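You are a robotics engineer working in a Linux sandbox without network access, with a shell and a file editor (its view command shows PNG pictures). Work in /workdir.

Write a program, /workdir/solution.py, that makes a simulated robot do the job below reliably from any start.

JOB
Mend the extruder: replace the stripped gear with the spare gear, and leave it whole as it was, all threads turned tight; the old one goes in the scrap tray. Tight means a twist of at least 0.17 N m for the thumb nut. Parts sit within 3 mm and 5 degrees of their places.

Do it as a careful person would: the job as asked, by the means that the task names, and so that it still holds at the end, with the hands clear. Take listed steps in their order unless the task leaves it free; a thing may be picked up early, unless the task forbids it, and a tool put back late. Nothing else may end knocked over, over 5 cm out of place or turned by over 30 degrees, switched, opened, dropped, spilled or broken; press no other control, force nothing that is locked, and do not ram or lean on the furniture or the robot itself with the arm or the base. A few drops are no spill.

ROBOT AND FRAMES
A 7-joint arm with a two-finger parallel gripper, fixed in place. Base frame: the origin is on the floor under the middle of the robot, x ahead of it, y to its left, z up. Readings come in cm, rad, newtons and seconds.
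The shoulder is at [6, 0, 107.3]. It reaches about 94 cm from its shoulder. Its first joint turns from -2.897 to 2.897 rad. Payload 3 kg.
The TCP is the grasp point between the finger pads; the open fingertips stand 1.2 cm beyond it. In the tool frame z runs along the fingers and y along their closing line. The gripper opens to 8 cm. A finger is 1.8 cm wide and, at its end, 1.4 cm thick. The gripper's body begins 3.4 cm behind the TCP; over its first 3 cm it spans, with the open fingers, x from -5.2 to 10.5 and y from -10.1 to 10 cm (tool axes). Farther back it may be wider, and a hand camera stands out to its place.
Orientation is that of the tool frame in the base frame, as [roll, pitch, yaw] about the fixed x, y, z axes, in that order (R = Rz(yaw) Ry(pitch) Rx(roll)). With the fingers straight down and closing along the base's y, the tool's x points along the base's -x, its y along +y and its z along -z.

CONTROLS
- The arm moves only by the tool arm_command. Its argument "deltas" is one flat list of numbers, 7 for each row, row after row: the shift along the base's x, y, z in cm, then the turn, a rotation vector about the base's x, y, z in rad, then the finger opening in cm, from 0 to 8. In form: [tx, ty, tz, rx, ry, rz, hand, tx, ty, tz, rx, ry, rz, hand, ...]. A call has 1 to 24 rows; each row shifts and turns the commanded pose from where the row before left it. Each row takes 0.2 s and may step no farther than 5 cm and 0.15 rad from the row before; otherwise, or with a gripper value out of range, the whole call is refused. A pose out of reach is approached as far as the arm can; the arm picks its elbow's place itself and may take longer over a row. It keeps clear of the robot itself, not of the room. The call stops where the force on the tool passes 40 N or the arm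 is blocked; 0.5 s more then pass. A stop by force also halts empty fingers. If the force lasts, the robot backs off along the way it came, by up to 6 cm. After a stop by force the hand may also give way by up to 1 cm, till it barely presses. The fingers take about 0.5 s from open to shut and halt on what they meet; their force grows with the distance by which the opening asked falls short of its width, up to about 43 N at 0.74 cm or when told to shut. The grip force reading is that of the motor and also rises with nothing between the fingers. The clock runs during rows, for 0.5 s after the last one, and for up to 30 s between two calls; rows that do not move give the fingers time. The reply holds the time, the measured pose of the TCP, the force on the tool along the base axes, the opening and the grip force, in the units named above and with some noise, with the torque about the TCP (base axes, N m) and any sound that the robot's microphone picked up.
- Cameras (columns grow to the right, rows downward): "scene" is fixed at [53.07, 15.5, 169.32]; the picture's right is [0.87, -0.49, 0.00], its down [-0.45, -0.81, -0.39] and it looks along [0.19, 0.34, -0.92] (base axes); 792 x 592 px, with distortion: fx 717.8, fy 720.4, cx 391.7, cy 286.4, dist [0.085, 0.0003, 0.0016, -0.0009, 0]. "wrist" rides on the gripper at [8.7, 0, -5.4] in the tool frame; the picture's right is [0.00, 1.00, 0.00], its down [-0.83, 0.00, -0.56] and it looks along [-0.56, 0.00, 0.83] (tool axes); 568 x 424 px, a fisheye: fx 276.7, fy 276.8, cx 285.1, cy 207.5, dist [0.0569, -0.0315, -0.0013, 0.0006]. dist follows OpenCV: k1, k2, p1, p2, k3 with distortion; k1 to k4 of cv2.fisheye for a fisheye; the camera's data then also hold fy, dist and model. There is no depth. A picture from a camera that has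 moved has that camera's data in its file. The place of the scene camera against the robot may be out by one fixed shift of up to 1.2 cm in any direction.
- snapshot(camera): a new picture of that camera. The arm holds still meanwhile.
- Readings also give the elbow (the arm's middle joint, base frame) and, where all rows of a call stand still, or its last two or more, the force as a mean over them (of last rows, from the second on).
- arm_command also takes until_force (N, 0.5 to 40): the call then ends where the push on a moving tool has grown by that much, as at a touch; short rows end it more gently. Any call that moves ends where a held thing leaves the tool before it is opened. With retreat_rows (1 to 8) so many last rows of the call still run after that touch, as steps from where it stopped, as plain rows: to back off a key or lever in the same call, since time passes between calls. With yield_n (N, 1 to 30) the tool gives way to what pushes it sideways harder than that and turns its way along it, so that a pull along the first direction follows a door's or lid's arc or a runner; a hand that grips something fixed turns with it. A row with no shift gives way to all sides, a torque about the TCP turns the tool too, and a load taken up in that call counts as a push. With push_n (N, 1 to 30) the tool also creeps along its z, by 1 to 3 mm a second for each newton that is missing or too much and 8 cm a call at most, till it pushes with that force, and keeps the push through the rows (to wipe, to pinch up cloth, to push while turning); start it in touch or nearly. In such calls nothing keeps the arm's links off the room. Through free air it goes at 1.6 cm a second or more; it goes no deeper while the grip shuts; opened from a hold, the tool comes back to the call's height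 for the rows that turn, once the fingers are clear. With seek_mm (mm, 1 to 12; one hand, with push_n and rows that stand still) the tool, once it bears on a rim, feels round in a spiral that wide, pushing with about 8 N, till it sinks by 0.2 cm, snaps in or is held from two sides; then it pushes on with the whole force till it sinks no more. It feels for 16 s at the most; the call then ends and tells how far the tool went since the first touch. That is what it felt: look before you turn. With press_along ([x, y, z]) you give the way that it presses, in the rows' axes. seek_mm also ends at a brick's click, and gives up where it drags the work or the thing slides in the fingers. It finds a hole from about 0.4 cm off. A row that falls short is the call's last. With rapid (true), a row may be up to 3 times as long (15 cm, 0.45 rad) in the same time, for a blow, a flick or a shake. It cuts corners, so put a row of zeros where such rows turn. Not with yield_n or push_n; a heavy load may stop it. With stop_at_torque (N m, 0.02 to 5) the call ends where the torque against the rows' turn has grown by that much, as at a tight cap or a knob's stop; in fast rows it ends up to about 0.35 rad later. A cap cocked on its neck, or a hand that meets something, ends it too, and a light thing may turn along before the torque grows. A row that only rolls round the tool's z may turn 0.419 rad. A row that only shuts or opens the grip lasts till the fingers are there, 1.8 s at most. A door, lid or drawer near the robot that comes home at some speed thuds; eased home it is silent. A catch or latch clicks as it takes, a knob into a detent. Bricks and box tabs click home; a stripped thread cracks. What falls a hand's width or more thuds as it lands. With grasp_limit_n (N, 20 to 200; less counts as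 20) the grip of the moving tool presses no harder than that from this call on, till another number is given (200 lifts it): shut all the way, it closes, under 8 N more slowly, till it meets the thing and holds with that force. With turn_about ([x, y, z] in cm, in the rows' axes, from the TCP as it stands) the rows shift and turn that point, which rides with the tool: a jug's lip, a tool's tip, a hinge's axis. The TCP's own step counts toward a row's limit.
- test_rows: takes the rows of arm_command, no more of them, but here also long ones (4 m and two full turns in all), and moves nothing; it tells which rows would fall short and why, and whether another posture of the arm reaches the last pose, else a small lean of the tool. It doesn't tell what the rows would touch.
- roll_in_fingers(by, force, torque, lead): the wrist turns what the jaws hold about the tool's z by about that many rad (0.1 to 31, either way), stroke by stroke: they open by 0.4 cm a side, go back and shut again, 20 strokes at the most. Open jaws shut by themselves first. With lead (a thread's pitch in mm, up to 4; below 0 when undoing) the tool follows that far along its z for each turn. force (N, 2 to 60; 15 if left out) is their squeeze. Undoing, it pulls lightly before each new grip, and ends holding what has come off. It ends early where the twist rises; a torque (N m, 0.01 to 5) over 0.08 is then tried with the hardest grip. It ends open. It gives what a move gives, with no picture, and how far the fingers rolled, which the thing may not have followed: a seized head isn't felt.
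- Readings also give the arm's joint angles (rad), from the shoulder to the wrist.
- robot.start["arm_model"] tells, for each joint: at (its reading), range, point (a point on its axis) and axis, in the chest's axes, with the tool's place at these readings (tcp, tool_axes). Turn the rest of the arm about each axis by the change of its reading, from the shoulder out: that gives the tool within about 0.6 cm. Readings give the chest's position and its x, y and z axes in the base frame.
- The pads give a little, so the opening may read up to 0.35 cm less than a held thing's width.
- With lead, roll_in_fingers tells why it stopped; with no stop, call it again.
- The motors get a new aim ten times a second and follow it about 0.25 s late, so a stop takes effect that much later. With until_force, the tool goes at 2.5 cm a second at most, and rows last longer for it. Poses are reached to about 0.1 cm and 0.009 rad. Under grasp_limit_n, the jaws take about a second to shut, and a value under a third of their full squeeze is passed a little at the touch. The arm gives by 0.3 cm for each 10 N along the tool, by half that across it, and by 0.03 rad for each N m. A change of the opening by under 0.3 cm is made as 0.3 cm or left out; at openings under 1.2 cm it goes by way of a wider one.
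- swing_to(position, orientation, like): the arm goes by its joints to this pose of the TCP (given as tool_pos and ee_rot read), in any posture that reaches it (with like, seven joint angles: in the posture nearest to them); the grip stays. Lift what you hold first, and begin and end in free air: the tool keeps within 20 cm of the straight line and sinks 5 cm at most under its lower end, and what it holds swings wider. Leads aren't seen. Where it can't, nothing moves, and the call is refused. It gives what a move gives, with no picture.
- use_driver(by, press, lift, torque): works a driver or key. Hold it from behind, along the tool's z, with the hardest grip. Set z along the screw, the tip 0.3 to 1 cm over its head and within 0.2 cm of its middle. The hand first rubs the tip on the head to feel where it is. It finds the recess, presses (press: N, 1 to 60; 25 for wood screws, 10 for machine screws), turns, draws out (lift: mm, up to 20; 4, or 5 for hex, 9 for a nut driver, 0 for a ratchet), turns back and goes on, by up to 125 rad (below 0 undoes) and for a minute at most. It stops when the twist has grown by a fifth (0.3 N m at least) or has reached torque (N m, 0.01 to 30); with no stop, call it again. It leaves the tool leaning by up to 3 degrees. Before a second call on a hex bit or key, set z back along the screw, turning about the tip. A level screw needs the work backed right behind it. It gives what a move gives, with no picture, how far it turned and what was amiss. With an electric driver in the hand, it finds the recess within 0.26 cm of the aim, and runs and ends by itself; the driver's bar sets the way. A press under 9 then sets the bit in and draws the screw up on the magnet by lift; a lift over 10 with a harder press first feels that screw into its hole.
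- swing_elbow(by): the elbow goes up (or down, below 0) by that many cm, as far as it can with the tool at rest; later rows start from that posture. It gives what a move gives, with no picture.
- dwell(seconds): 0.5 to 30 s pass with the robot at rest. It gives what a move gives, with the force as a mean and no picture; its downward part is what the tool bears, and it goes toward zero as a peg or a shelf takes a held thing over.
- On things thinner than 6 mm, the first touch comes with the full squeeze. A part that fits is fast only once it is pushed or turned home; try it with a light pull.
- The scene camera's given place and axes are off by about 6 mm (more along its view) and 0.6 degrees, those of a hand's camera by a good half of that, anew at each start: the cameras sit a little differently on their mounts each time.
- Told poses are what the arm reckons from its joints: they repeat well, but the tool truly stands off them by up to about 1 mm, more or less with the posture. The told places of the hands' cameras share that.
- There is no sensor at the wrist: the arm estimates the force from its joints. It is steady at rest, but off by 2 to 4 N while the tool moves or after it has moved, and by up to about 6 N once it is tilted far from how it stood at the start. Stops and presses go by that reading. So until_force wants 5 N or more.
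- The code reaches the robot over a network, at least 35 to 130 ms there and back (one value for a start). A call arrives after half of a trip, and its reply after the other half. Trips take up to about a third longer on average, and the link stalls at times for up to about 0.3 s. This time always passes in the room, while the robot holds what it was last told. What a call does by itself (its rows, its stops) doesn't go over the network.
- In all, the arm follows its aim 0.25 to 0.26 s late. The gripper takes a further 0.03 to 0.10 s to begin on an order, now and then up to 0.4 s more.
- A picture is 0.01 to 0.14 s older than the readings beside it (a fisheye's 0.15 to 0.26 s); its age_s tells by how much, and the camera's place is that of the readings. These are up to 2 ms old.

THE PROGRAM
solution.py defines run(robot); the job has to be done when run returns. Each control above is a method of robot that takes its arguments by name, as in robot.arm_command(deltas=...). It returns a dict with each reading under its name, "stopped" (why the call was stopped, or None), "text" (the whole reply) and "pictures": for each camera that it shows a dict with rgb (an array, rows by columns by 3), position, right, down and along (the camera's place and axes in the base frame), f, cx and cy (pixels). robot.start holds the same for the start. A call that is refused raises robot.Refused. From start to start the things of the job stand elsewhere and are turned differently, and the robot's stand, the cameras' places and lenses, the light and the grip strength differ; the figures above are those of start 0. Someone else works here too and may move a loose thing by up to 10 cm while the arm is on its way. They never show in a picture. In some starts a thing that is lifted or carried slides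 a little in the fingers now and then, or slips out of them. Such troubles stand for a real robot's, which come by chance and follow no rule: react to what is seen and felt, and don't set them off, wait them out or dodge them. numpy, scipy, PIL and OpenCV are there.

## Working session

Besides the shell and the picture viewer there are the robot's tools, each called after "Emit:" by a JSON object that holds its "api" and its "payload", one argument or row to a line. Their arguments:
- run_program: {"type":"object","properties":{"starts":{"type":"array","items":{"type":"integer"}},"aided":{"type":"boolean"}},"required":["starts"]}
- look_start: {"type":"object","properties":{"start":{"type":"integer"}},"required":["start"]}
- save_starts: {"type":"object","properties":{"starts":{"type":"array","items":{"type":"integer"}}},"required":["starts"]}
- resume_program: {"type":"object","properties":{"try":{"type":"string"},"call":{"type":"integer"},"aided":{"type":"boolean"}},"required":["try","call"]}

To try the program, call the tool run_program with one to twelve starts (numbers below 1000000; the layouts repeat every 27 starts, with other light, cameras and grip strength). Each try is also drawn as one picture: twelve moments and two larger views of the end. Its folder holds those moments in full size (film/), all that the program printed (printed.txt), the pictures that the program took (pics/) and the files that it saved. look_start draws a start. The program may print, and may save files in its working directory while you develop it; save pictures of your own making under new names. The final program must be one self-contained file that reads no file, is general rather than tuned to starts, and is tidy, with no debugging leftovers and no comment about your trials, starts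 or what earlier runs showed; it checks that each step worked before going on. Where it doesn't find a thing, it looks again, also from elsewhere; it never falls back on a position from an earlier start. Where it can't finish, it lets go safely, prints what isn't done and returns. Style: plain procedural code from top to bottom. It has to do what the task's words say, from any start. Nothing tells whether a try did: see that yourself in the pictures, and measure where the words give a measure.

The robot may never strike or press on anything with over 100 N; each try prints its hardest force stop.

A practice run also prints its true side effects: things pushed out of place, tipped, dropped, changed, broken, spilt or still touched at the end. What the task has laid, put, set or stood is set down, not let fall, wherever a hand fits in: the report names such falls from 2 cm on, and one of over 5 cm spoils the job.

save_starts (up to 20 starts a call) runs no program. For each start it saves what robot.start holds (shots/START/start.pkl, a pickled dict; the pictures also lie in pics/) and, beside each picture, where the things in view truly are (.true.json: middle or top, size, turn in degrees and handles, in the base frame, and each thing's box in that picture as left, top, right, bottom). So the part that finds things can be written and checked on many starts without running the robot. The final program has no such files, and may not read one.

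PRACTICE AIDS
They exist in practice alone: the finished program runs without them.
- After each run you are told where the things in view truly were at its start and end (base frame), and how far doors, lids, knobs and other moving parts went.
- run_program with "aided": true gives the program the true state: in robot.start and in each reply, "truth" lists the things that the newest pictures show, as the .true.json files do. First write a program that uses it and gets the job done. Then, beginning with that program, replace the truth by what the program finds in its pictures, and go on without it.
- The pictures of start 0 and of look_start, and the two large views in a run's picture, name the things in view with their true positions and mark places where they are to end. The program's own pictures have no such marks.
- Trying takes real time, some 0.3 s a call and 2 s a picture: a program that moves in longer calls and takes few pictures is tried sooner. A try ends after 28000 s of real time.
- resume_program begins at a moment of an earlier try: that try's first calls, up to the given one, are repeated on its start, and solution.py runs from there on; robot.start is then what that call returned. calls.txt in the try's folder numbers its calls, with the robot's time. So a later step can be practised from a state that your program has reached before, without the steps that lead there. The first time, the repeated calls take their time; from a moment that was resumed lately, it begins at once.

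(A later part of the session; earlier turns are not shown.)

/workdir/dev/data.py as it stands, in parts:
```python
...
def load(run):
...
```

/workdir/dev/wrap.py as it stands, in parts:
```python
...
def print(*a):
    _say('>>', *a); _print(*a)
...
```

View /workdir/runs/013_start25/film.png

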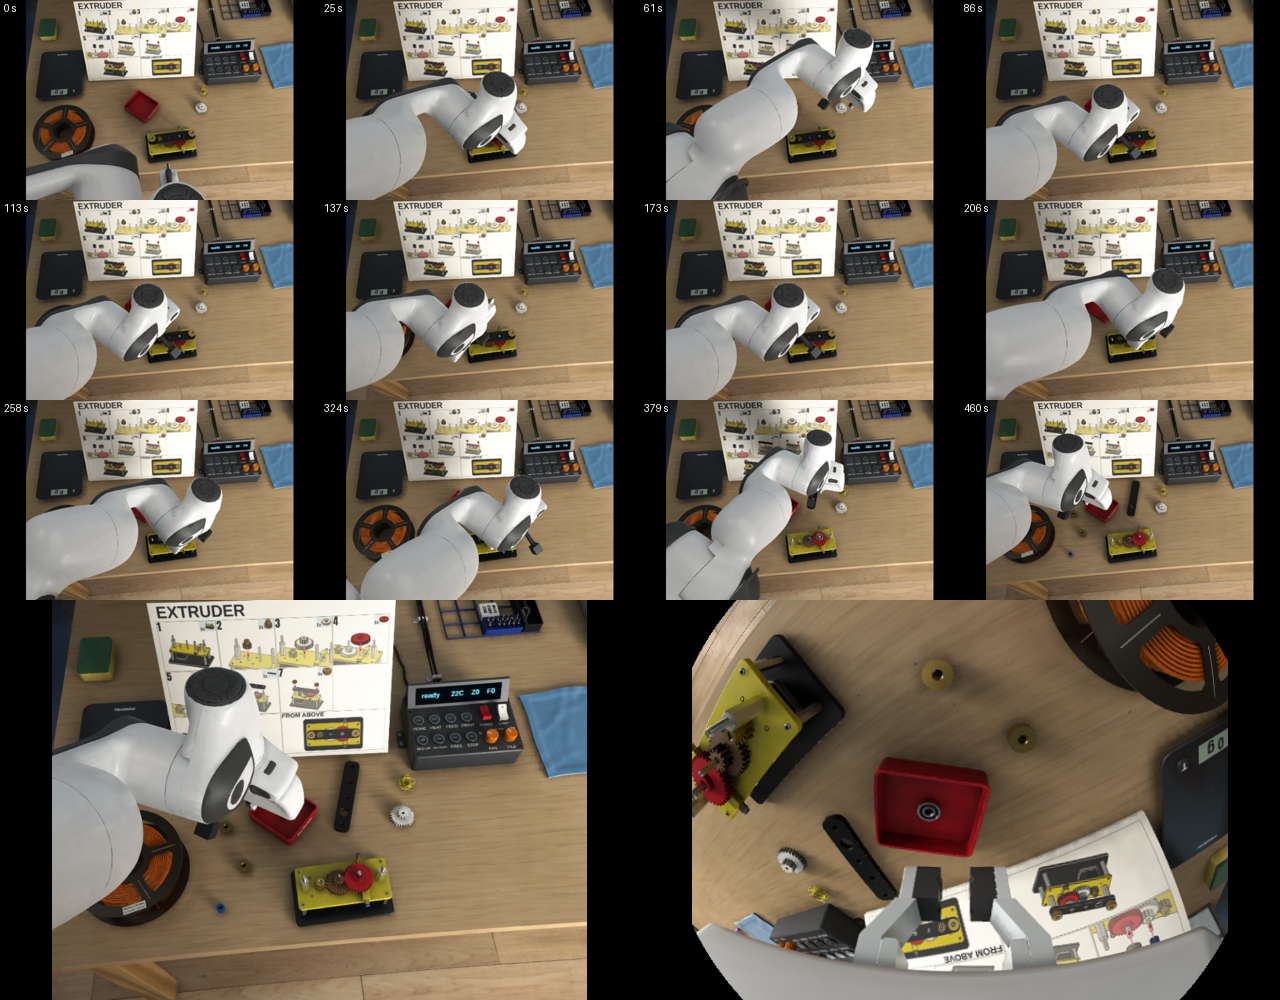

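```bash
cd /workdir/runs; for s in 13 5 14 20; do echo == $s; grep -B5 -A3 ">> Trying" 013_start$s/trace.txt | cut -c1-200; done
```

```text
== 13
270 548s sight tray OK z 85 share 0.75 [43.26 48.68 76.    2.35] err [-0.19 -0.08] yaw -0.2 tilt 0.0
272 553s touch scrap:stripped gear goal 78.50 [43.35 48.63 78.84] [-2.6, 0.7, -0.8]
274 556s done scrap stripped gear  [43.31 48.55 90.92]
278 562s sight spare gear OK z 91 share 0.72 [69.78 19.72 76.    0.07] err [ 0.12 -0.23] yaw -26.8 tilt 0.0
283 570s sight spare gear FAILED z 84 share 0.20 [69.78 19.72 76.    0.07] err [-0.14 -0.21] yaw -26.8 tilt 0.0
283 570s >> Trying again: the spare gear is not where it was.
288 580s sight spare gear OK z 91 share 0.68 [69.77 19.7  76.    0.98] err [ 0.1  -0.24] yaw 25.3 tilt 0.0
293 588s sight spare gear FAILED z 84 share 0.15 [69.77 19.7  76.    0.98] err [-0.14 -0.22] yaw 25.3 tilt 0.0
293 588s >> Trying again: the spare gear is not where it was.
298 597s sight spare gear OK z 91 share 0.73 [69.76 19.68 76.    2.09] err [ 0.09 -0.25] yaw -1.0 tilt 0.0
303 606s sight spare gear OK z 84 share 0.80 [69.77 19.74 76.    2.1 ] err [0.23 0.01] yaw -0.9 tilt 0.0
310 615s inhand spare gear [-0.16  0.17  0.01  0.38] true [-0.25  0.08] dz 0.04 yaw 1.3 tilt 0.0
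--
455 833s inhand second nut [ 0.1  -0.02  0.    0.69] true [-0.09  0.12] dz 0.04 yaw 0.0 tilt 0.0
455 833s done pick_up second nut  [67.53 25.32 77.36]
460 841s sight stand OK z 91 share 0.66 [65.41 43.2  76.    0.14] err [-0.15 -0.05] yaw -0.2 tilt 0.0
462 845s inhand second nut [ 0.01 -0.03  0.    0.46] true [0.13 0.05] dz 0.16 yaw 0.0 tilt 1.0
466 850s done thread_on second nut 0.0 [71.72 44.09 87.85]
483 906s >> Trying again: the fingers lost the second nut.
490 918s sight stand FAILED z 91 share 0.01 [65.41 43.2  76.    0.14] err [-0.99  0.03] yaw 6.8 tilt 0.0
494 932s sight stand OK z 91 share 0.71 [66.2  42.18 76.    0.  ] err [ 0.03 -0.3 ] yaw -0.8 tilt 0.0
498 939s sight stand OK z 91 share 0.59 [66.18 42.18 76.    0.  ] err [0.28 0.01] yaw -0.7 tilt 0.0
--
524 1009s done take_off second nut  [72.53 42.19 91.  ]
528 1013s sight stand OK z 91 share 0.64 [66.17 42.12 76.    0.01] err [-0.1  -0.02] yaw -0.6 tilt 0.0
530 1016s inhand second nut [0.2  0.16 0.   0.39] true [0.12 0.07] dz 0.18 yaw -0.0 tilt 0.0
534 1022s touch put_on:second nut/thread_on goal 87.55 [72.62 42.16 87.66] [-1.5, 1.6, 0.1]
534 1022s done thread_on second nut 0.0 [72.62 42.16 87.66]
555 1091s >> Trying again: the fingers lost the second nut.
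562 1103s sight stand FAILED z 91 share 0.02 [66.17 42.12 76.    0.01] err [-2.13  1.02] yaw 14.4 tilt 0.0
566 1115s sight stand OK z 91 share 0.49 [66.66 39.48 76.    6.03] err [-0.14 -0.3 ] yaw -0.4 tilt 0.0
570 1124s sight stand OK z 91 share 0.60 [66.75 39.64 76.    6.03] err [0.22 0.04] yaw -0.5 tilt 0.0
--
662 1349s done pick_up first nut  [75.51 28.16 77.35]
667 1355s sight stand OK z 91 share 0.70 [66.84 39.42 76.    6.04] err [-0.22 -0.02] yaw 0.1 tilt 0.0
669 1360s inhand first nut [ 0.21 -0.1   0.    0.32] true [-0.18  0.13] dz 0.01 yaw -0.0 tilt 0.0
673 1366s touch put_on:first nut/thread_on goal 87.55 [60.57 40.95 87.83] [-2.2, 1.4, 0.8]
673 1366s done thread_on first nut 0.0 [60.57 40.95 87.83]
702 1456s >> Trying again: the fingers lost the first nut.
709 1468s sight stand OK z 91 share 0.69 [67.26 43.68 76.    6.06] err [0.2  0.04] yaw -0.6 tilt 0.0
713 1475s sight stand OK z 91 share 0.74 [67.31 43.68 76.    6.07] err [0.23 0.07] yaw -0.5 tilt 0.0
762 1593s done undo_nut first nut  [61.02 45.11 88.48]
== 5
249 500s done park drive gear  [62.82 36.13 84.51]
254 507s sight stand OK z 91 share 0.63 [73.77 30.14 76.    4.26] err [-0.07 -0.15] yaw 0.1 tilt 0.0
261 521s done take_off stripped gear  [74.07 30.81 90.98]
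265 526s sight tray OK z 91 share 0.49 [59.9 49.7 76.   0. ] err [0.4  0.58] yaw -89.9 tilt 0.0
270 534s sight tray OK z 85 share 0.84 [60.1  48.86 76.    1.58] err [-0.11 -0.13] yaw 0.4 tilt 0.0
270 534s >> Trying again: the tray has moved.
275 542s sight tray OK z 91 share 0.82 [60.07 48.87 76.    1.58] err [-0.03 -0.14] yaw 0.5 tilt 0.0
280 550s sight tray OK z 85 share 0.83 [60.08 48.85 76.    1.58] err [-0.12 -0.11] yaw 0.4 tilt 0.0
284 558s done scrap stripped gear  [60.02 48.76 90.92]
--
408 747s done thread_on spacer 0.0 [74.13 30.9  84.96]
410 749s done put_on spacer  [74.05 30.83 90.95]
414 754s sight cover OK z 91 share 0.88 [67.84 12.21 76.    4.19] err [ 0.02 -0.1 ] yaw 0.1 tilt 0.0
419 763s sight cover OK z 83 share 0.79 [67.81 12.14 76.    4.19] err [-0.14 -0.09] yaw 0.1 tilt 0.0
422 769s touch pick_up:cover/grasp goal 77.35 [67.8  12.19 78.  ] [-0.6, -1.3, -0.7]
422 769s >> Trying again: the fingers met something on their way to the cover.
428 780s sight cover OK z 91 share 0.82 [60.23  9.67 76.    4.15] err [ 0.1  -0.15] yaw 0.8 tilt 0.0
433 789s sight cover OK z 83 share 0.80 [60.19  9.73 76.    4.15] err [-0.01 -0.11] yaw 0.8 tilt 0.0
440 799s inhand cover [-0.04  0.03  0.01  0.71] true [0.06 0.  ] dz -0.02 yaw -0.8 tilt 0.0
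== 14
486 864s done thread_on cover  [56.02 59.47 87.22]
487 867s parking cover [66.  44.5 77.4] 1.57
493 879s touch put_on:cover/park:cover goal 76.75 [66.06 44.53 77.9 ] [0.8, -0.3, 1.4]
496 882s sight cover OK z 84 share 0.78 [66.06 44.55 76.   -1.57] err [ 0.05 -0.06] yaw 0.1 tilt 0.0
496 882s done park cover  [66.06 44.52 83.89]
496 882s >> Trying again: the cover has to be gripped anew.
501 891s sight cover OK z 91 share 0.84 [66.07 44.54 76.   -1.57] err [ 0.08 -0.01] yaw 0.2 tilt 0.0
506 900s sight cover OK z 83 share 0.78 [66.08 44.57 76.   -1.57] err [ 0.07 -0.08] yaw 0.1 tilt 0.0
513 909s inhand cover [-0.04  0.04 -0.    0.67] true [-0.1  -0.01] dz 0.01 yaw -0.3 tilt 0.0
== 20
412 725s done pick_up spacer  [67.37 43.19 77.57]
414 732s parking spacer [68.5 41.4 77.6] 1.57
420 745s touch put_on:spacer/park:spacer goal 77.01 [68.54 41.39 77.59] [-1.8, -0.4, 2.0]
423 748s sight spacer OK z 84 share 0.88 [68.53 41.14 76.   -2.75] err [ 0.04 -0.03] yaw -0.0 tilt 0.0
423 748s done park spacer  [68.53 41.37 83.6 ]
423 748s >> Trying again: the spacer has to be gripped anew.
428 756s sight spacer OK z 91 share 0.85 [68.58 41.08 76.   -2.75] err [ 0.05 -0.06] yaw -0.0 tilt 0.0
433 764s sight spacer OK z 83 share 0.76 [68.56 41.11 76.   -2.75] err [ 0.06 -0.03] yaw -0.0 tilt 0.0
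440 774s inhand spacer [ 0.24 -0.02  0.    0.59] true [0.07 0.09] dz 0.06 yaw 0.0 tilt 0.0
--
488 843s touch put_on:cover/thread_on goal 86.10 [55.47 58.09 86.47] [0.4, -0.7, 0.8]
488 843s done thread_on cover 0.0 [55.47 58.09 86.47]
490 845s done put_on cover  [55.5  58.01 90.97]
494 850s sight second nut OK z 91 share 0.63 [68.57 32.33 76.    4.41] err [ 0.02 -0.1 ] yaw 0.0 tilt 0.0
499 858s sight second nut FAILED z 83 share 0.38 [68.57 32.33 76.    4.41] err [ 0.02 -0.1 ] yaw 0.0 tilt 0.0
499 858s >> Trying again: the second nut is not where it was.
504 865s sight second nut OK z 91 share 0.61 [68.57 32.35 76.    4.41] err [ 0.04 -0.08] yaw 0.0 tilt 0.0
509 873s sight second nut FAILED z 83 share 0.37 [68.57 32.35 76.    4.41] err [ 0.04 -0.08] yaw 0.0 tilt 0.0
509 873s >> Trying again: the second nut is not where it was.
514 880s sight second nut OK z 91 share 0.61 [68.57 32.36 76.    4.41] err [ 0.04 -0.06] yaw 0.0 tilt 0.0
519 887s sight second nut OK z 83 share 0.41 [68.58 32.36 76.    4.41] err [ 0.05 -0.08] yaw 0.0 tilt 0.0
526 896s inhand second nut [ 0.13 -0.05  0.    0.45] true [0.01 0.12] dz -0.02 yaw 0.0 tilt 0.0
```

```bash
cd /workdir/dev; cat > calls.py <<'E'
import sys,pickle,numpy as np
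np.set_printoptions(precision=2,suppress=True,linewidth=220)
run,a,b=sys.argv[1],int(sys.argv[2]),int(sys.argv[3]); names=sys.argv[4:]
L=pickle.load(open(f'/workdir/runs/{run}/log.pkl','rb'))
last=None
for i in range(a,min(b+1,len(L))):
    t,r=L[i]
    c=r.get('call',('',{})); kw=dict(c[1]); d=np.array(kw.pop('deltas',[0]*7)).reshape(-1,7)
    s=f"{i} {r.get('time_s',0):.1f} {t.split('/')[-1]:10s} n{len(d)} d{d[:,:3].sum(0)} r{d[:,5].sum():.2f} o{d[-1,6]:.1f} "
    if 'tool_pos' in r: s+=f"p{np.array(r['tool_pos'])} yaw{r['ee_rot'][2]:.2f} F{np.array(r['ft_force'])} Tz{r['torque'][2]:.2f} g{r['grip_width']} {(r.get('stopped') or '')[:34]} {r.get('heard','')}"
    for n in names:
        for q in r.get('truth',[]):
            if n in q['name'] and 'centre' in q: s+=f" | {q['name'][:6]} {q['centre']} y{q['yaw']} t{q.get('tilt')}"
    print(s)
E
python3 calls.py 013_start25 208 215 bearing; python3 calls.py 013_start18 171 179 cover;  python3 calls.py 013_start4 240 248 stripped; grep -n "slipped" -B3 -A3 ../runs/012_start7/trace.txt | cut -c1-200;  python3 calls.py 013_start5 414 428 cover
```

```text
208 451.2 feel_to    n12 d[0.   0.   5.55] r0.00 o0.0 p[53.63 37.11 90.96] yaw-3.08 F[-1.3 -0.2 -2.2] Tz-0.15 g2.12   | thrust [53.7, 37.1, 90.1] y2.0 t0
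209 454.7 move       n14 d[-23.53  21.85   0.  ] r1.51 o0.0 p[37.81 51.88 91.02] yaw-2.06 F[-1.2  0.6 -0.6] Tz-0.02 g0.0 stopped in row 9: the held thing l thud
210 455.5 set_grip   n1 d[0. 0. 0.] r0.00 o1.2 p[37.84 51.87 91.  ] yaw-2.06 F[-1.1  0.9 -0.5] Tz-0.06 g1.2  
211 456.3 feel_to    n1 d[0. 0. 0.] r0.00 o1.2 p[37.85 51.86 91.  ] yaw-2.06 F[-1.1  1.  -0.5] Tz-0.06 g1.2  
212 457.5 move       n3 d[-1.57 -2.56 -0.02] r-0.06 o1.2 p[36.26 49.27 90.94] yaw-2.12 F[-1.6  1.1 -1.5] Tz-0.16 g1.2  
213 458.7 move       n3 d[0. 0. 0.] r0.00 o1.2 p[36.26 49.28 90.93] yaw-2.12 F[-1.6  1.  -1.5] Tz-0.15 g1.2  
214 459.9 move       n3 d[-0.02  0.04  0.07] r-0.00 o1.2 p[36.27 49.29 91.04] yaw-2.12 F[-1.   0.9 -2.1] Tz-0.14 g1.2  
215 0.0 look       n1 d[0 0 0] r0.00 o0.0 
171 365.8 move       n3 d[-0.01  0.01 -0.04] r-0.00 o4.4 p[57.   53.84 86.48] yaw-3.02 F[ 1.  -0.7 -1.4] Tz-0.04 g4.38   | gear c [57.0, 53.9, 85.5] y7.0 t0
172 367.0 set_grip   n1 d[0. 0. 0.] r0.00 o0.0 p[57.   53.84 86.49] yaw-3.02 F[ 0.8 -1.  -0.2] Tz-0.02 g2.96   | gear c [57.0, 53.9, 85.5] y7.0 t0
173 368.9 feel_to    n10 d[0.   0.   4.55] r0.00 o0.0 p[56.97 53.83 89.81] yaw-3.02 F[1.  0.8 1. ] Tz-0.14 g0.81 stopped in row 8: the held thing l  | gear c [56.9, 53.9, 85.5] y7.0 t0
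174 370.2 set_grip   n1 d[0. 0. 0.] r0.00 o2.0 p[56.98 53.84 89.81] yaw-3.02 F[1.1 0.7 0.8] Tz-0.14 g2.03   | gear c [56.9, 53.9, 85.5] y7.0 t0
175 371.4 feel_to    n3 d[0.   0.   1.19] r0.00 o2.0 p[56.97 53.82 90.98] yaw-3.02 F[ 0.8 -0.1 -0.9] Tz-0.03 g2.03   | gear c [56.9, 53.9, 85.5] y7.0 t0
176 373.6 move       n8 d[-2.06 -2.18  0.  ] r0.69 o2.0 p[54.96 51.65 91.  ] yaw-2.33 F[-0.2  0.8 -0.2] Tz-0.01 g2.03   | gear c [56.9, 53.9, 85.5] y7.0 t0
177 374.8 move       n3 d[0. 0. 0.] r0.00 o2.0 p[54.95 51.66 91.  ] yaw-2.33 F[-0.2  0.7 -0.2] Tz-0.03 g2.03   | gear c [56.9, 53.9, 85.5] y7.0 t0
178 375.9 move       n3 d[-0.04 -0.01  0.  ] r0.00 o2.0 p[54.86 51.62 90.99] yaw-2.33 F[ 0.8  0.8 -1.3] Tz-0.04 g2.03   | gear c [56.9, 53.9, 85.5] y7.0 t0
179 0.0 look       n1 d[0 0 0] r0.00 o0.0  | gear c [56.9, 53.9, 85.5] y7.0 t0
240 0.0 look       n1 d[0 0 0] r0.00 o0.0  | stripp [38.3, 63.7, 89.1] y-102.0 t0
241 505.4 move       n10 d[1.36 2.65 0.  ] r1.00 o0.0 p[39.65 66.4  91.  ] yaw-1.05 F[-0.8 -1.5 -0.8] Tz0.11 g1.92   | stripp [39.7, 66.4, 89.1] y-45.0 t0
242 508.3 feel_to    n13 d[ 0.   0.  -6.2] r0.00 o0.0 p[39.67 66.35 85.41] yaw-1.05 F[-0.7 -0.3  0.2] Tz0.07 g0.0 stopped in row 12: the held thing   | stripp [39.7, 66.4, 77.4] y-46.0 t0
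243 509.6 set_grip   n1 d[0. 0. 0.] r0.00 o1.2 p[39.67 66.37 85.42] yaw-1.05 F[-0.7 -0.4  0.4] Tz0.09 g1.22   | stripp [39.7, 66.4, 77.4] y-46.0 t0
244 512.7 feel_to    n12 d[0.   0.   5.59] r0.00 o1.2 p[39.65 66.37 90.97] yaw-1.05 F[-0.4 -1.5  0. ] Tz0.08 g1.22   | stripp [39.7, 66.4, 77.4] y-46.0 t0
245 515.3 move       n10 d[-1.36 -2.68  0.  ] r-0.99 o1.2 p[38.36 63.7  90.99] yaw-2.04 F[0.4 0.8 0.7] Tz0.26 g1.22   | stripp [39.7, 66.4, 77.4] y-46.0 t0
246 516.6 move       n3 d[0. 0. 0.] r0.00 o1.2 p[38.36 63.7  90.98] yaw-2.04 F[0.5 0.7 0.7] Tz0.26 g1.22   | stripp [39.7, 66.4, 77.4] y-46.0 t0
247 517.8 move       n3 d[-0.05 -0.03  0.02] r0.00 o1.2 p[38.23 63.68 90.98] yaw-2.04 F[0.4 0.3 0.6] Tz0.21 g1.22   | stripp [39.7, 66.4, 77.4] y-46.0 t0
248 0.0 look       n1 d[0 0 0] r0.00 o0.0  | stripp [39.7, 66.4, 77.4] y-46.0 t0
19-127 204s done take_off first nut  [46.86 44.12 91.02]
20-127 204s parking first nut [62.5 49.1 77.4] 3.93
21-128 204s !! park:first nut/travel/move stopped in row 10: the held thing left the tool; the commanded pose is now the measured one {'heard': 'thud', 'stopped in row 10': 'the held thing left the to
22:128 210s >> Trying again: the first nut slipped from the fingers.
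23-134 219s !! pick_up:first nut/find:first nut/look None {'taken': ''}
24-134 219s sight first nut FAILED z 91 share 0.07 [57.3  47.43 76.    0.71] err [5.62 7.37] yaw -0.0 tilt 0.0
25-136 222s !! pick_up:first nut/find:first nut/survey/look None {'taken': ''}
414 0.0 look       n1 d[0 0 0] r0.00 o0.0  | gear c [67.8, 12.3, 76.4] y-120.0 t0
415 756.5 move       n9 d[2.96 0.62 0.  ] r0.85 o4.4 p[67.83 12.17 91.01] yaw-2.09 F[-0.3 -1.7 -0.8] Tz-0.05 g4.44   | gear c [67.8, 12.3, 76.4] y-120.0 t0
416 760.3 feel_to    n16 d[ 0.    0.   -7.65] r0.00 o4.4 p[67.84 12.17 83.29] yaw-2.09 F[-0.1 -0.9 -1.1] Tz0.20 g4.44   | gear c [67.8, 12.3, 76.4] y-120.0 t0
417 761.5 move       n3 d[0. 0. 0.] r0.00 o4.4 p[67.85 12.16 83.33] yaw-2.09 F[ 0.  -0.9 -1.2] Tz0.21 g4.44   | gear c [67.8, 12.3, 76.4] y-120.0 t0
418 762.7 move       n3 d[-0.01  0.05  0.02] r0.00 o4.4 p[67.85 12.16 83.32] yaw-2.09 F[-0.1 -1.  -1.1] Tz0.19 g4.44   | gear c [67.8, 12.3, 76.4] y-120.0 t0
419 0.0 look       n1 d[0 0 0] r0.00 o0.0  | gear c [67.8, 12.3, 76.4] y-120.0 t0
420 764.3 move       n3 d[-0.03 -0.07  0.  ] r0.00 o4.4 p[67.85 12.16 83.32] yaw-2.09 F[ 0.1 -1.  -1. ] Tz0.20 g4.44   | gear c [67.8, 12.3, 76.4] y-120.0 t0
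421 765.5 move       n3 d[-0.04 -0.02  0.03] r0.00 o4.4 p[67.78 12.11 83.42] yaw-2.09 F[ 0.2 -0.6 -1.8] Tz0.12 g4.44   | gear c [67.8, 12.3, 76.4] y-120.0 t0
422 768.7 feel_to    n12 d[ 0.  0. -6.] r0.00 o4.4 p[67.8  12.19 78.  ] yaw-2.09 F[-0.6 -1.3 -0.7] Tz-0.01 g4.44 stopped in row 12: the force on th  | gear c [60.1, 9.8, 76.4] y-123.0 t0
423 774.0 feel_to    n24 d[ 0.  0. 12.] r0.00 o4.4 p[67.76 12.13 89.97] yaw-2.09 F[ 0.9 -0.3 -0.8] Tz0.04 g4.44   | gear c [60.1, 9.8, 76.4] y-123.0 t0
424 775.0 feel_to    n2 d[0. 0. 1.] r0.00 o4.4 p[67.78 12.16 91.03] yaw-2.09 F[ 0.2 -1.  -0.3] Tz-0.08 g4.44   | gear c [60.1, 9.8, 76.4] y-123.0 t0
425 777.4 move       n9 d[-2.94 -0.58  0.  ] r-0.85 o4.4 p[64.83 11.53 90.99] yaw-2.95 F[-0.4 -0.9 -1.4] Tz0.01 g4.44   | gear c [60.1, 9.8, 76.4] y-123.0 t0
426 778.6 move       n3 d[0. 0. 0.] r0.00 o4.4 p[64.83 11.53 90.99] yaw-2.95 F[-0.3 -1.  -1.4] Tz-0.01 g4.44   | gear c [60.1, 9.8, 76.4] y-123.0 t0
427 779.8 move       n3 d[0.04 0.03 0.01] r-0.00 o4.4 p[64.89 11.62 90.99] yaw-2.96 F[-0.3 -1.6  0.2] Tz-0.03 g4.44   | gear c [60.1, 9.8, 76.4] y-123.0 t0
428 0.0 look       n1 d[0 0 0] r0.00 o0.0  | gear c [60.1, 9.8, 76.4] y-123.0 t0
```

```bash
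cd /workdir/dev; python3 calls.py 013_start13 462 490 stand nut | cut -c1-260
```

```text
462 844.6 move       n3 d[-0.05 -0.04  0.07] r0.01 o0.0 p[71.74 44.06 91.04] yaw-1.05 F[-1.3  0.8 -1.3] Tz-0.02 g2.33   | extrud [65.3, 43.3, 81.5] y8.0 t0 | thumb  [75.4, 28.3, 76.7] y-170.0 t0 | thumb  [71.7, 44.1, 90.4] y-34.0 t1
463 846.2 feel_to    n5 d[ 0.   0.  -2.2] r0.00 o0.0 p[71.73 44.08 88.83] yaw-1.05 F[-2.1  1.3 -0.8] Tz0.00 g2.33   | extrud [65.3, 43.3, 81.5] y8.0 t0 | thumb  [75.4, 28.3, 76.7] y-170.0 t0 | thumb  [71.7, 44.1, 88.2] y-34.0 t1
464 847.4 move       n3 d[0. 0. 0.] r0.00 o0.0 p[71.74 44.08 88.83] yaw-1.05 F[-2.1  1.3 -0.9] Tz0.00 g2.33   | extrud [65.3, 43.3, 81.5] y8.0 t0 | thumb  [75.4, 28.3, 76.7] y-170.0 t0 | thumb  [71.7, 44.1, 88.2] y-34.0 t1
465 848.6 move       n3 d[ 0.01 -0.02 -0.03] r-0.00 o0.0 p[71.75 44.03 88.78] yaw-1.05 F[-2.3  1.1 -1.2] Tz-0.04 g2.33   | extrud [65.3, 43.3, 81.5] y8.0 t0 | thumb  [75.4, 28.3, 76.7] y-170.0 t0 | thumb  [71.7, 44.1, 88.1] y-34.0 t0
466 850.2 feel_to    n5 d[ 0.    0.   -1.25] r0.00 o0.0 p[71.72 44.09 87.85] yaw-1.05 F[-2.2  2.5  3.6] Tz-0.06 g2.33   | extrud [65.3, 43.3, 81.5] y8.0 t0 | thumb  [75.4, 28.3, 76.7] y-170.0 t0 | thumb  [71.7, 44.1, 87.2] y-36.0 t0
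467 851.0 move       n1 d[ 0.    0.   -0.08] r0.00 o0.0 p[71.72 44.09 87.85] yaw-1.05 F[-3.4  2.6  6.6] Tz-0.07 g2.33   | extrud [65.3, 43.3, 81.5] y8.0 t0 | thumb  [75.4, 28.3, 76.7] y-170.0 t0 | thumb  [71.7, 44.1, 87.2] y-37.0 t0
468 853.6 nut_stroke n8 d[ 0.    0.   -0.05] r-3.00 o0.0 p[71.83 43.97 87.78] yaw2.23 F[1.1 2.4 7.2] Tz0.02 g2.33   | extrud [65.3, 43.3, 81.5] y8.0 t0 | thumb  [75.4, 28.3, 76.7] y-170.0 t0 | thumb  [71.7, 44.1, 87.1] y151.0 t0
469 857.6 regrip_nut n12 d[0. 0. 0.] r3.00 o0.0 p[71.78 43.98 87.45] yaw-1.05 F[-2.1  0.6 -1.1] Tz-0.10 g2.33   | extrud [65.3, 43.3, 81.5] y8.0 t0 | thumb  [75.4, 28.3, 76.7] y-170.0 t0 | thumb  [71.7, 44.1, 87.1] y152.0 t0
470 860.5 nut_stroke n8 d[ 0.    0.   -0.05] r-3.00 o0.0 p[71.76 44.02 87.42] yaw2.23 F[-1.4  2.   2. ] Tz-0.17 g2.33   | extrud [65.3, 43.3, 81.5] y8.0 t0 | thumb  [75.4, 28.3, 76.7] y-170.0 t0 | thumb  [71.7, 44.1, 87.1] y-20.0 t0
471 864.4 regrip_nut n12 d[0. 0. 0.] r3.00 o0.0 p[71.74 44.03 87.37] yaw-1.05 F[-0.1  1.  -0.1] Tz-0.16 g2.28   | extrud [65.3, 43.3, 81.5] y8.0 t0 | thumb  [75.4, 28.3, 76.7] y-170.0 t0 | thumb  [71.7, 44.1, 87.1] y-20.0 t0
472 867.8 nut_stroke n8 d[ 0.    0.   -0.05] r-3.00 o0.0 p[71.77 44.   87.35] yaw2.23 F[-1.2 -0.1 -1. ] Tz-0.08 g2.26   | extrud [65.3, 43.3, 81.5] y8.0 t0 | thumb  [75.4, 28.3, 76.7] y-170.0 t0 | thumb  [71.7, 44.1, 87.0] y170.0 t0
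473 872.0 regrip_nut n12 d[0. 0. 0.] r3.00 o0.0 p[71.73 44.04 87.32] yaw-1.05 F[-0.6  0.7 -1.9] Tz-0.06 g2.29   | extrud [65.3, 43.3, 81.5] y8.0 t0 | thumb  [75.4, 28.3, 76.7] y-170.0 t0 | thumb  [71.7, 44.1, 87.0] y170.0 t0
474 874.2 nut_stroke n8 d[ 0.    0.   -0.05] r-3.00 o0.0 p[71.79 43.98 87.3 ] yaw2.23 F[-1.  -0.4 -0.2] Tz-0.13 g2.28   | extrud [65.3, 43.3, 81.5] y8.0 t0 | thumb  [75.4, 28.3, 76.7] y-170.0 t0 | thumb  [71.7, 44.1, 87.0] y-4.0 t0
475 878.6 regrip_nut n12 d[0. 0. 0.] r3.00 o0.0 p[71.74 44.04 87.31] yaw-1.05 F[-1.   0.9 -0.8] Tz-0.01 g2.33   | extrud [65.3, 43.2, 81.5] y8.0 t0 | thumb  [75.4, 28.3, 76.7] y-170.0 t0 | thumb  [71.7, 44.1, 87.0] y-4.0 t0
476 880.8 nut_stroke n8 d[ 0.    0.   -0.05] r-3.00 o0.0 p[71.82 43.93 87.29] yaw2.23 F[ 1.4  1.5 -0.5] Tz-0.17 g2.33   | extrud [65.3, 43.2, 81.5] y8.0 t0 | thumb  [75.4, 28.3, 76.7] y-170.0 t0 | thumb  [71.7, 44.1, 86.9] y-176.0 t0
477 885.1 regrip_nut n12 d[0. 0. 0.] r3.00 o0.0 p[71.74 44.02 87.22] yaw-1.05 F[-1.9  2.4  0.1] Tz0.06 g2.31   | extrud [65.3, 43.2, 81.5] y8.0 t0 | thumb  [75.4, 28.3, 76.7] y-170.0 t0 | thumb  [71.7, 44.1, 86.9] y-176.0 t0
478 887.2 nut_stroke n8 d[ 0.    0.   -0.05] r-3.00 o0.0 p[71.81 43.9  87.21] yaw2.23 F[ 2.  -0.6 -1.3] Tz-0.03 g2.31   | extrud [65.3, 43.2, 81.5] y8.0 t0 | thumb  [75.4, 28.3, 76.7] y-170.0 t0 | thumb  [71.7, 44.1, 86.9] y12.0 t0
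479 891.6 regrip_nut n12 d[0. 0. 0.] r3.00 o0.0 p[71.74 44.01 87.14] yaw-1.05 F[-2.1  0.7 -0.5] Tz-0.13 g2.26   | extrud [65.3, 43.2, 81.5] y8.0 t0 | thumb  [75.4, 28.3, 76.7] y-170.0 t0 | thumb  [71.7, 44.1, 86.9] y12.0 t0
480 894.2 nut_stroke n8 d[ 0.    0.   -0.05] r-3.00 o0.0 p[71.82 43.9  87.15] yaw2.23 F[ 0.6  0.4 -0.7] Tz-0.19 g2.28   | extrud [65.3, 43.2, 81.5] y8.0 t0 | thumb  [75.4, 28.3, 76.7] y-170.0 t0 | thumb  [71.7, 44.1, 86.8] y-159.0 t0
481 898.1 regrip_nut n12 d[0. 0. 0.] r3.00 o0.0 p[71.71 44.03 87.15] yaw-1.05 F[-2.   0.8  0.2] Tz-0.15 g2.28   | extrud [65.3, 43.2, 81.5] y8.0 t0 | thumb  [75.4, 28.3, 76.7] y-170.0 t0 | thumb  [71.7, 44.1, 86.8] y-160.0 t0
482 901.5 nut_stroke n8 d[ 0.    0.   -0.05] r-3.00 o0.0 p[71.85 43.82 87.17] yaw2.23 F[ 0.4 -0.6  0.2] Tz-0.09 g2.26   | extrud [65.3, 43.2, 81.5] y7.0 t0 | thumb  [75.4, 28.3, 76.7] y-170.0 t0 | thumb  [71.7, 44.0, 86.8] y26.0 t0
483 906.1 regrip_nut n12 d[0. 0. 0.] r3.00 o0.0 p[71.59 44.25 87.12] yaw-1.05 F[-5.   4.6  1. ] Tz0.01 g0.01   | extrud [66.0, 42.4, 81.5] y1.0 t0 | thumb  [75.4, 28.3, 76.7] y-170.0 t0 | thumb  [72.4, 42.5, 86.8] y21.0 t0
484 907.3 set_grip   n1 d[0. 0. 0.] r0.00 o1.2 p[71.59 44.23 87.12] yaw-1.05 F[-1.5  0.6  0. ] Tz0.06 g1.22   | extrud [66.0, 42.4, 81.5] y1.0 t0 | thumb  [75.4, 28.3, 76.7] y-170.0 t0 | thumb  [72.4, 42.5, 86.8] y21.0 t0
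485 909.5 feel_to    n8 d[0.   0.   3.93] r0.00 o1.2 p[71.74 43.99 91.05] yaw-1.05 F[-1.5  1.3 -0.9] Tz-0.12 g1.22   | extrud [66.0, 42.4, 81.5] y1.0 t0 | thumb  [75.4, 28.3, 76.7] y-170.0 t0 | thumb  [72.4, 42.4, 86.8] y21.0 t0
486 914.9 move       n24 d[0. 0. 0.] r-3.00 o3.6 p[71.72 44.01 90.93] yaw2.23 F[-2.6  0.4 -0.9] Tz-0.07 g3.61   | extrud [66.0, 42.4, 81.5] y1.0 t0 | thumb  [75.4, 28.3, 76.7] y-170.0 t0 | thumb  [72.4, 42.4, 86.8] y21.0 t0
487 915.7 move       n1 d[0. 0. 0.] r0.00 o3.6 p[71.74 43.99 90.97] yaw2.23 F[-2.8  0.7 -0.3] Tz-0.06 g3.61   | extrud [66.0, 42.4, 81.5] y1.0 t0 | thumb  [75.4, 28.3, 76.7] y-170.0 t0 | thumb  [72.4, 42.4, 86.8] y21.0 t0
488 916.9 move       n3 d[0. 0. 0.] r0.00 o3.6 p[71.74 43.99 90.97] yaw2.23 F[-2.9  0.7 -0.2] Tz-0.06 g3.61   | extrud [66.0, 42.4, 81.5] y1.0 t0 | thumb  [75.4, 28.3, 76.7] y-170.0 t0 | thumb  [72.4, 42.4, 86.8] y21.0 t0
489 918.0 move       n3 d[0.01 0.07 0.03] r0.00 o3.6 p[71.72 44.09 91.  ] yaw2.23 F[-2.3  1.2 -1.1] Tz-0.04 g3.61   | extrud [66.0, 42.4, 81.5] y1.0 t0 | thumb  [75.4, 28.3, 76.7] y-170.0 t0 | thumb  [72.4, 42.4, 86.8] y21.0 t0
490 0.0 look       n1 d[0 0 0] r0.00 o0.0  | extrud [66.0, 42.4, 81.5] y1.0 t0 | thumb  [75.4, 28.3, 76.7] y-170.0 t0 | thumb  [72.4, 42.4, 86.8] y21.0 t0
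```

```bash
cd /workdir/dev; python3 - <<'E'
import pickle,numpy as np
np.set_printoptions(precision=2,suppress=True,linewidth=220)
L=pickle.load(open('/workdir/runs/013_start13/log.pkl','rb'))
for a,b in((476,484),(548,556),(696,703),(730,736)):
    for i in range(a,b):
        t,r=L[i]
        if 'tool_pos' in r: print(i,r['time_s'],t.split('/')[-1],np.array(r['tool_pos']),np.array(r['ee_rot']),np.array(r['joint angles']),np.array(r['elbow']),r['ft_force'],r['grip_width'],r['finger_force'],[(q['centre'][:2],q['yaw']) for q in r['truth'] if q['name']=='extruder stand'])
    print()
print(np.array(L[483][1]['call'][1]['deltas']).reshape(-1,7))
E
```

```text
476 880.8 nut_stroke [71.82 43.93 87.29] [ 3.14 -0.    2.23] [ 0.64  1.07 -0.1   0.89  0.1   1.18  1.47] [ 31.9   18.3  115.11] [1.4, 1.5, -0.5] 2.33 25.7 [([65.3, 43.2], 8.0)]
477 885.1 regrip_nut [71.74 44.02 87.22] [-3.14 -0.01 -1.05] [ 0.43  1.1   0.32  0.89 -0.32  1.19 -1.39] [ 33.68  15.6  114.8 ] [-1.9, 2.4, 0.1] 2.31 27.7 [([65.3, 43.2], 8.0)]
478 887.2 nut_stroke [71.81 43.9  87.21] [-3.14 -0.    2.23] [ 0.64  1.08 -0.11  0.89  0.1   1.18  1.47] [ 31.9   18.29 115.01] [2.0, -0.6, -1.3] 2.31 28.4 [([65.3, 43.2], 8.0)]
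479 891.6 regrip_nut [71.74 44.01 87.14] [-3.14 -0.01 -1.05] [ 0.43  1.1   0.32  0.89 -0.31  1.19 -1.39] [ 33.7   15.62 114.7 ] [-2.1, 0.7, -0.5] 2.26 25.3 [([65.3, 43.2], 8.0)]
480 894.2 nut_stroke [71.82 43.9  87.15] [-3.14 -0.    2.23] [ 0.64  1.08 -0.11  0.89  0.11  1.18  1.47] [ 31.93  18.31 115.  ] [0.6, 0.4, -0.7] 2.28 26.0 [([65.3, 43.2], 8.0)]
481 898.1 regrip_nut [71.71 44.03 87.15] [-3.14 -0.   -1.05] [ 0.43  1.1   0.32  0.88 -0.31  1.2  -1.39] [ 33.7   15.6  114.59] [-2.0, 0.8, 0.2] 2.28 28.6 [([65.3, 43.2], 8.0)]
482 901.5 nut_stroke [71.85 43.82 87.17] [ 3.14 -0.    2.23] [ 0.64  1.07 -0.11  0.9   0.11  1.18  1.47] [ 31.9   18.32 115.1 ] [0.4, -0.6, 0.2] 2.26 28.5 [([65.3, 43.2], 7.0)]
483 906.1 regrip_nut [71.59 44.25 87.12] [ 3.14 -0.01 -1.05] [ 0.44  1.1   0.32  0.88 -0.31  1.2  -1.4 ] [ 33.7  15.8 114.6] [-5.0, 4.6, 1.0] 0.01 1.1 [([66.0, 42.4], 1.0)]

548 1065.9 nut_stroke [72.59 42.06 87.36] [3.14 0.01 2.2 ] [ 0.63  1.05 -0.13  0.94  0.11  1.16  1.47] [ 32.    17.8  115.91] [-2.4, -2.1, 3.3] 2.33 26.0 [([66.1, 42.2], 0.0)]
549 1070.3 regrip_nut [72.57 42.12 87.18] [ 3.14  0.   -1.08] [ 0.39  1.08  0.33  0.92 -0.31  1.18 -1.39] [ 34.09  14.61 115.31] [-3.3, -0.6, -1.0] 2.28 28.6 [([66.1, 42.1], 1.0)]
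550 1073.5 nut_stroke [72.62 42.06 87.16] [3.14 0.   2.19] [ 0.63  1.05 -0.12  0.94  0.12  1.15  1.47] [ 32.11  17.7  115.92] [-1.7, -2.0, 0.2] 2.26 28.4 [([66.1, 42.1], 1.0)]
551 1077.3 regrip_nut [72.54 42.18 87.2 ] [ 3.14  0.01 -1.08] [ 0.39  1.08  0.33  0.92 -0.3   1.18 -1.39] [ 34.1   14.59 115.3 ] [-1.7, 2.3, -0.5] 2.29 29.0 [([66.1, 42.1], 1.0)]
552 1079.9 nut_stroke [72.63 42.05 87.17] [-3.14  0.01  2.19] [ 0.63  1.05 -0.13  0.94  0.11  1.16  1.47] [ 31.99  17.81 115.8 ] [-1.1, -1.1, -0.2] 2.28 27.7 [([66.1, 42.1], 1.0)]
553 1084.2 regrip_nut [72.54 42.19 87.16] [ 3.14  0.   -1.08] [ 0.4   1.08  0.32  0.92 -0.31  1.19 -1.39] [ 34.1  14.7 115.2] [-0.9, 1.3, -0.3] 2.33 25.5 [([66.1, 42.1], 1.0)]
554 1086.7 nut_stroke [72.68 41.98 87.17] [3.14 0.01 2.2 ] [ 0.63  1.05 -0.13  0.94  0.11  1.16  1.47] [ 32.09  17.69 115.79] [0.3, -1.3, 1.7] 2.33 26.1 [([66.1, 42.1], 1.0)]
555 1091.2 regrip_nut [72.6  42.19 87.05] [-3.14  0.   -1.08] [ 0.39  1.08  0.33  0.92 -0.31  1.18 -1.39] [ 34.09  14.59 115.2 ] [-2.1, 1.8, -0.3] 0.0 14.0 [([66.6, 39.8], -14.0)]

696 1436.7 regrip_nut [60.61 40.98 87.19] [-3.14 -0.01 -1.  ] [ 0.26  0.7   0.45  1.66 -0.38  0.88 -1.27] [ 30.19  10.2  126.7 ] [-1.2, 2.4, -0.8] 2.31 28.0 [([66.7, 39.6], -13.0)]
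697 1439.3 nut_stroke [60.6  41.01 87.17] [ 3.14 -0.    2.28] [ 0.72  0.64 -0.09  1.67  0.07  0.83  1.46] [ 25.69  16.3  127.62] [-0.9, 4.3, 1.2] 2.31 28.2 [([66.7, 39.6], -13.0)]
698 1443.5 regrip_nut [60.59 40.96 87.17] [-3.14 -0.   -0.99] [ 0.26  0.7   0.46  1.66 -0.38  0.87 -1.28] [ 30.3   10.1  126.71] [-1.3, 0.7, -1.1] 2.28 25.9 [([66.7, 39.6], -13.0)]
699 1446.1 nut_stroke [60.57 41.01 87.15] [3.14 0.   2.29] [ 0.72  0.64 -0.08  1.67  0.07  0.83  1.46] [ 25.69  16.29 127.59] [-2.9, 1.7, 0.4] 2.28 26.1 [([66.7, 39.6], -13.0)]
700 1449.9 regrip_nut [60.6  40.95 87.13] [-3.14 -0.   -1.  ] [ 0.26  0.7   0.46  1.66 -0.39  0.87 -1.27] [ 30.3   10.09 126.68] [-0.6, 1.8, -0.9] 2.33 28.3 [([66.7, 39.6], -13.0)]
701 1452.1 nut_stroke [60.57 41.01 87.15] [-3.14  0.    2.29] [ 0.72  0.64 -0.08  1.67  0.07  0.83  1.46] [ 25.7   16.31 127.61] [-2.1, 0.9, 0.9] 2.31 28.6 [([66.7, 39.6], -13.0)]
702 1456.1 regrip_nut [60.6  40.98 87.05] [-3.14  0.   -1.  ] [ 0.25  0.7   0.46  1.66 -0.39  0.87 -1.27] [ 30.3   10.12 126.59] [-0.9, 1.7, -0.6] 0.01 0.1 [([67.1, 43.8], -12.0)]

730 1519.1 nut_stroke [60.94 45.17 87.58] [ 3.14  0.   -0.95] [ 0.31  0.79  0.48  1.5  -0.41  0.95 -1.28] [ 31.08  12.01 124.4 ] [-5.2, 4.3, 0.1] 2.28 25.9 [([67.1, 43.9], -12.0)]
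731 1523.7 regrip_nut [61.04 45.06 87.55] [-3.14  0.    2.33] [ 0.73  0.72 -0.06  1.52  0.05  0.9   1.48] [ 26.41  17.8  125.57] [-0.6, 1.1, -0.1] 2.31 28.5 [([67.1, 43.9], -12.0)]
732 1525.9 nut_stroke [60.94 45.1  87.57] [-3.14  0.01 -0.95] [ 0.29  0.79  0.5   1.5  -0.43  0.95 -1.27] [ 31.29  11.7  124.3 ] [-5.2, -0.1, -2.7] 2.31 28.9 [([67.1, 43.8], -12.0)]
733 1530.9 regrip_nut [61.   45.07 87.78] [3.14 0.   2.32] [ 0.72  0.72 -0.04  1.52  0.03  0.91  1.49] [ 26.52  17.62 125.7 ] [-2.1, -0.6, 1.8] 2.33 28.9 [([67.1, 43.9], -12.0)]
734 1533.1 nut_stroke [60.92 45.11 87.8 ] [ 3.14  0.   -0.95] [ 0.3   0.79  0.49  1.5  -0.42  0.96 -1.28] [ 31.08  11.79 124.39] [-4.5, 0.7, 1.1] 2.33 29.1 [([67.1, 43.9], -12.0)]
735 1537.9 regrip_nut [61.04 45.03 87.7 ] [-3.14  0.    2.32] [ 0.73  0.72 -0.05  1.52  0.04  0.91  1.48] [ 26.5   17.69 125.61] [-2.2, 1.0, -1.0] 2.33 25.3 [([67.1, 43.9], -12.0)]

[[ 0.    0.    0.   -0.    0.   -0.    3.4 ]
 [ 0.    0.    0.   -0.   -0.    0.38  3.4 ]
 [ 0.    0.    0.   -0.   -0.    0.38  3.4 ]
 [ 0.    0.    0.   -0.   -0.    0.38  3.4 ]
 [ 0.    0.    0.   -0.   -0.    0.38  3.4 ]
 [ 0.    0.    0.   -0.   -0.    0.38  3.4 ]
 [ 0.    0.    0.    0.   -0.    0.38  3.4 ]
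 [ 0.    0.    0.    0.   -0.    0.38  3.4 ]
 [ 0.    0.    0.    0.   -0.    0.38  3.4 ]
 [ 0.    0.    0.    0.   -0.   -0.    3.4 ]
 [ 0.    0.    0.    0.   -0.   -0.    3.4 ]
 [ 0.    0.    0.    0.   -0.   -0.    0.  ]]
```

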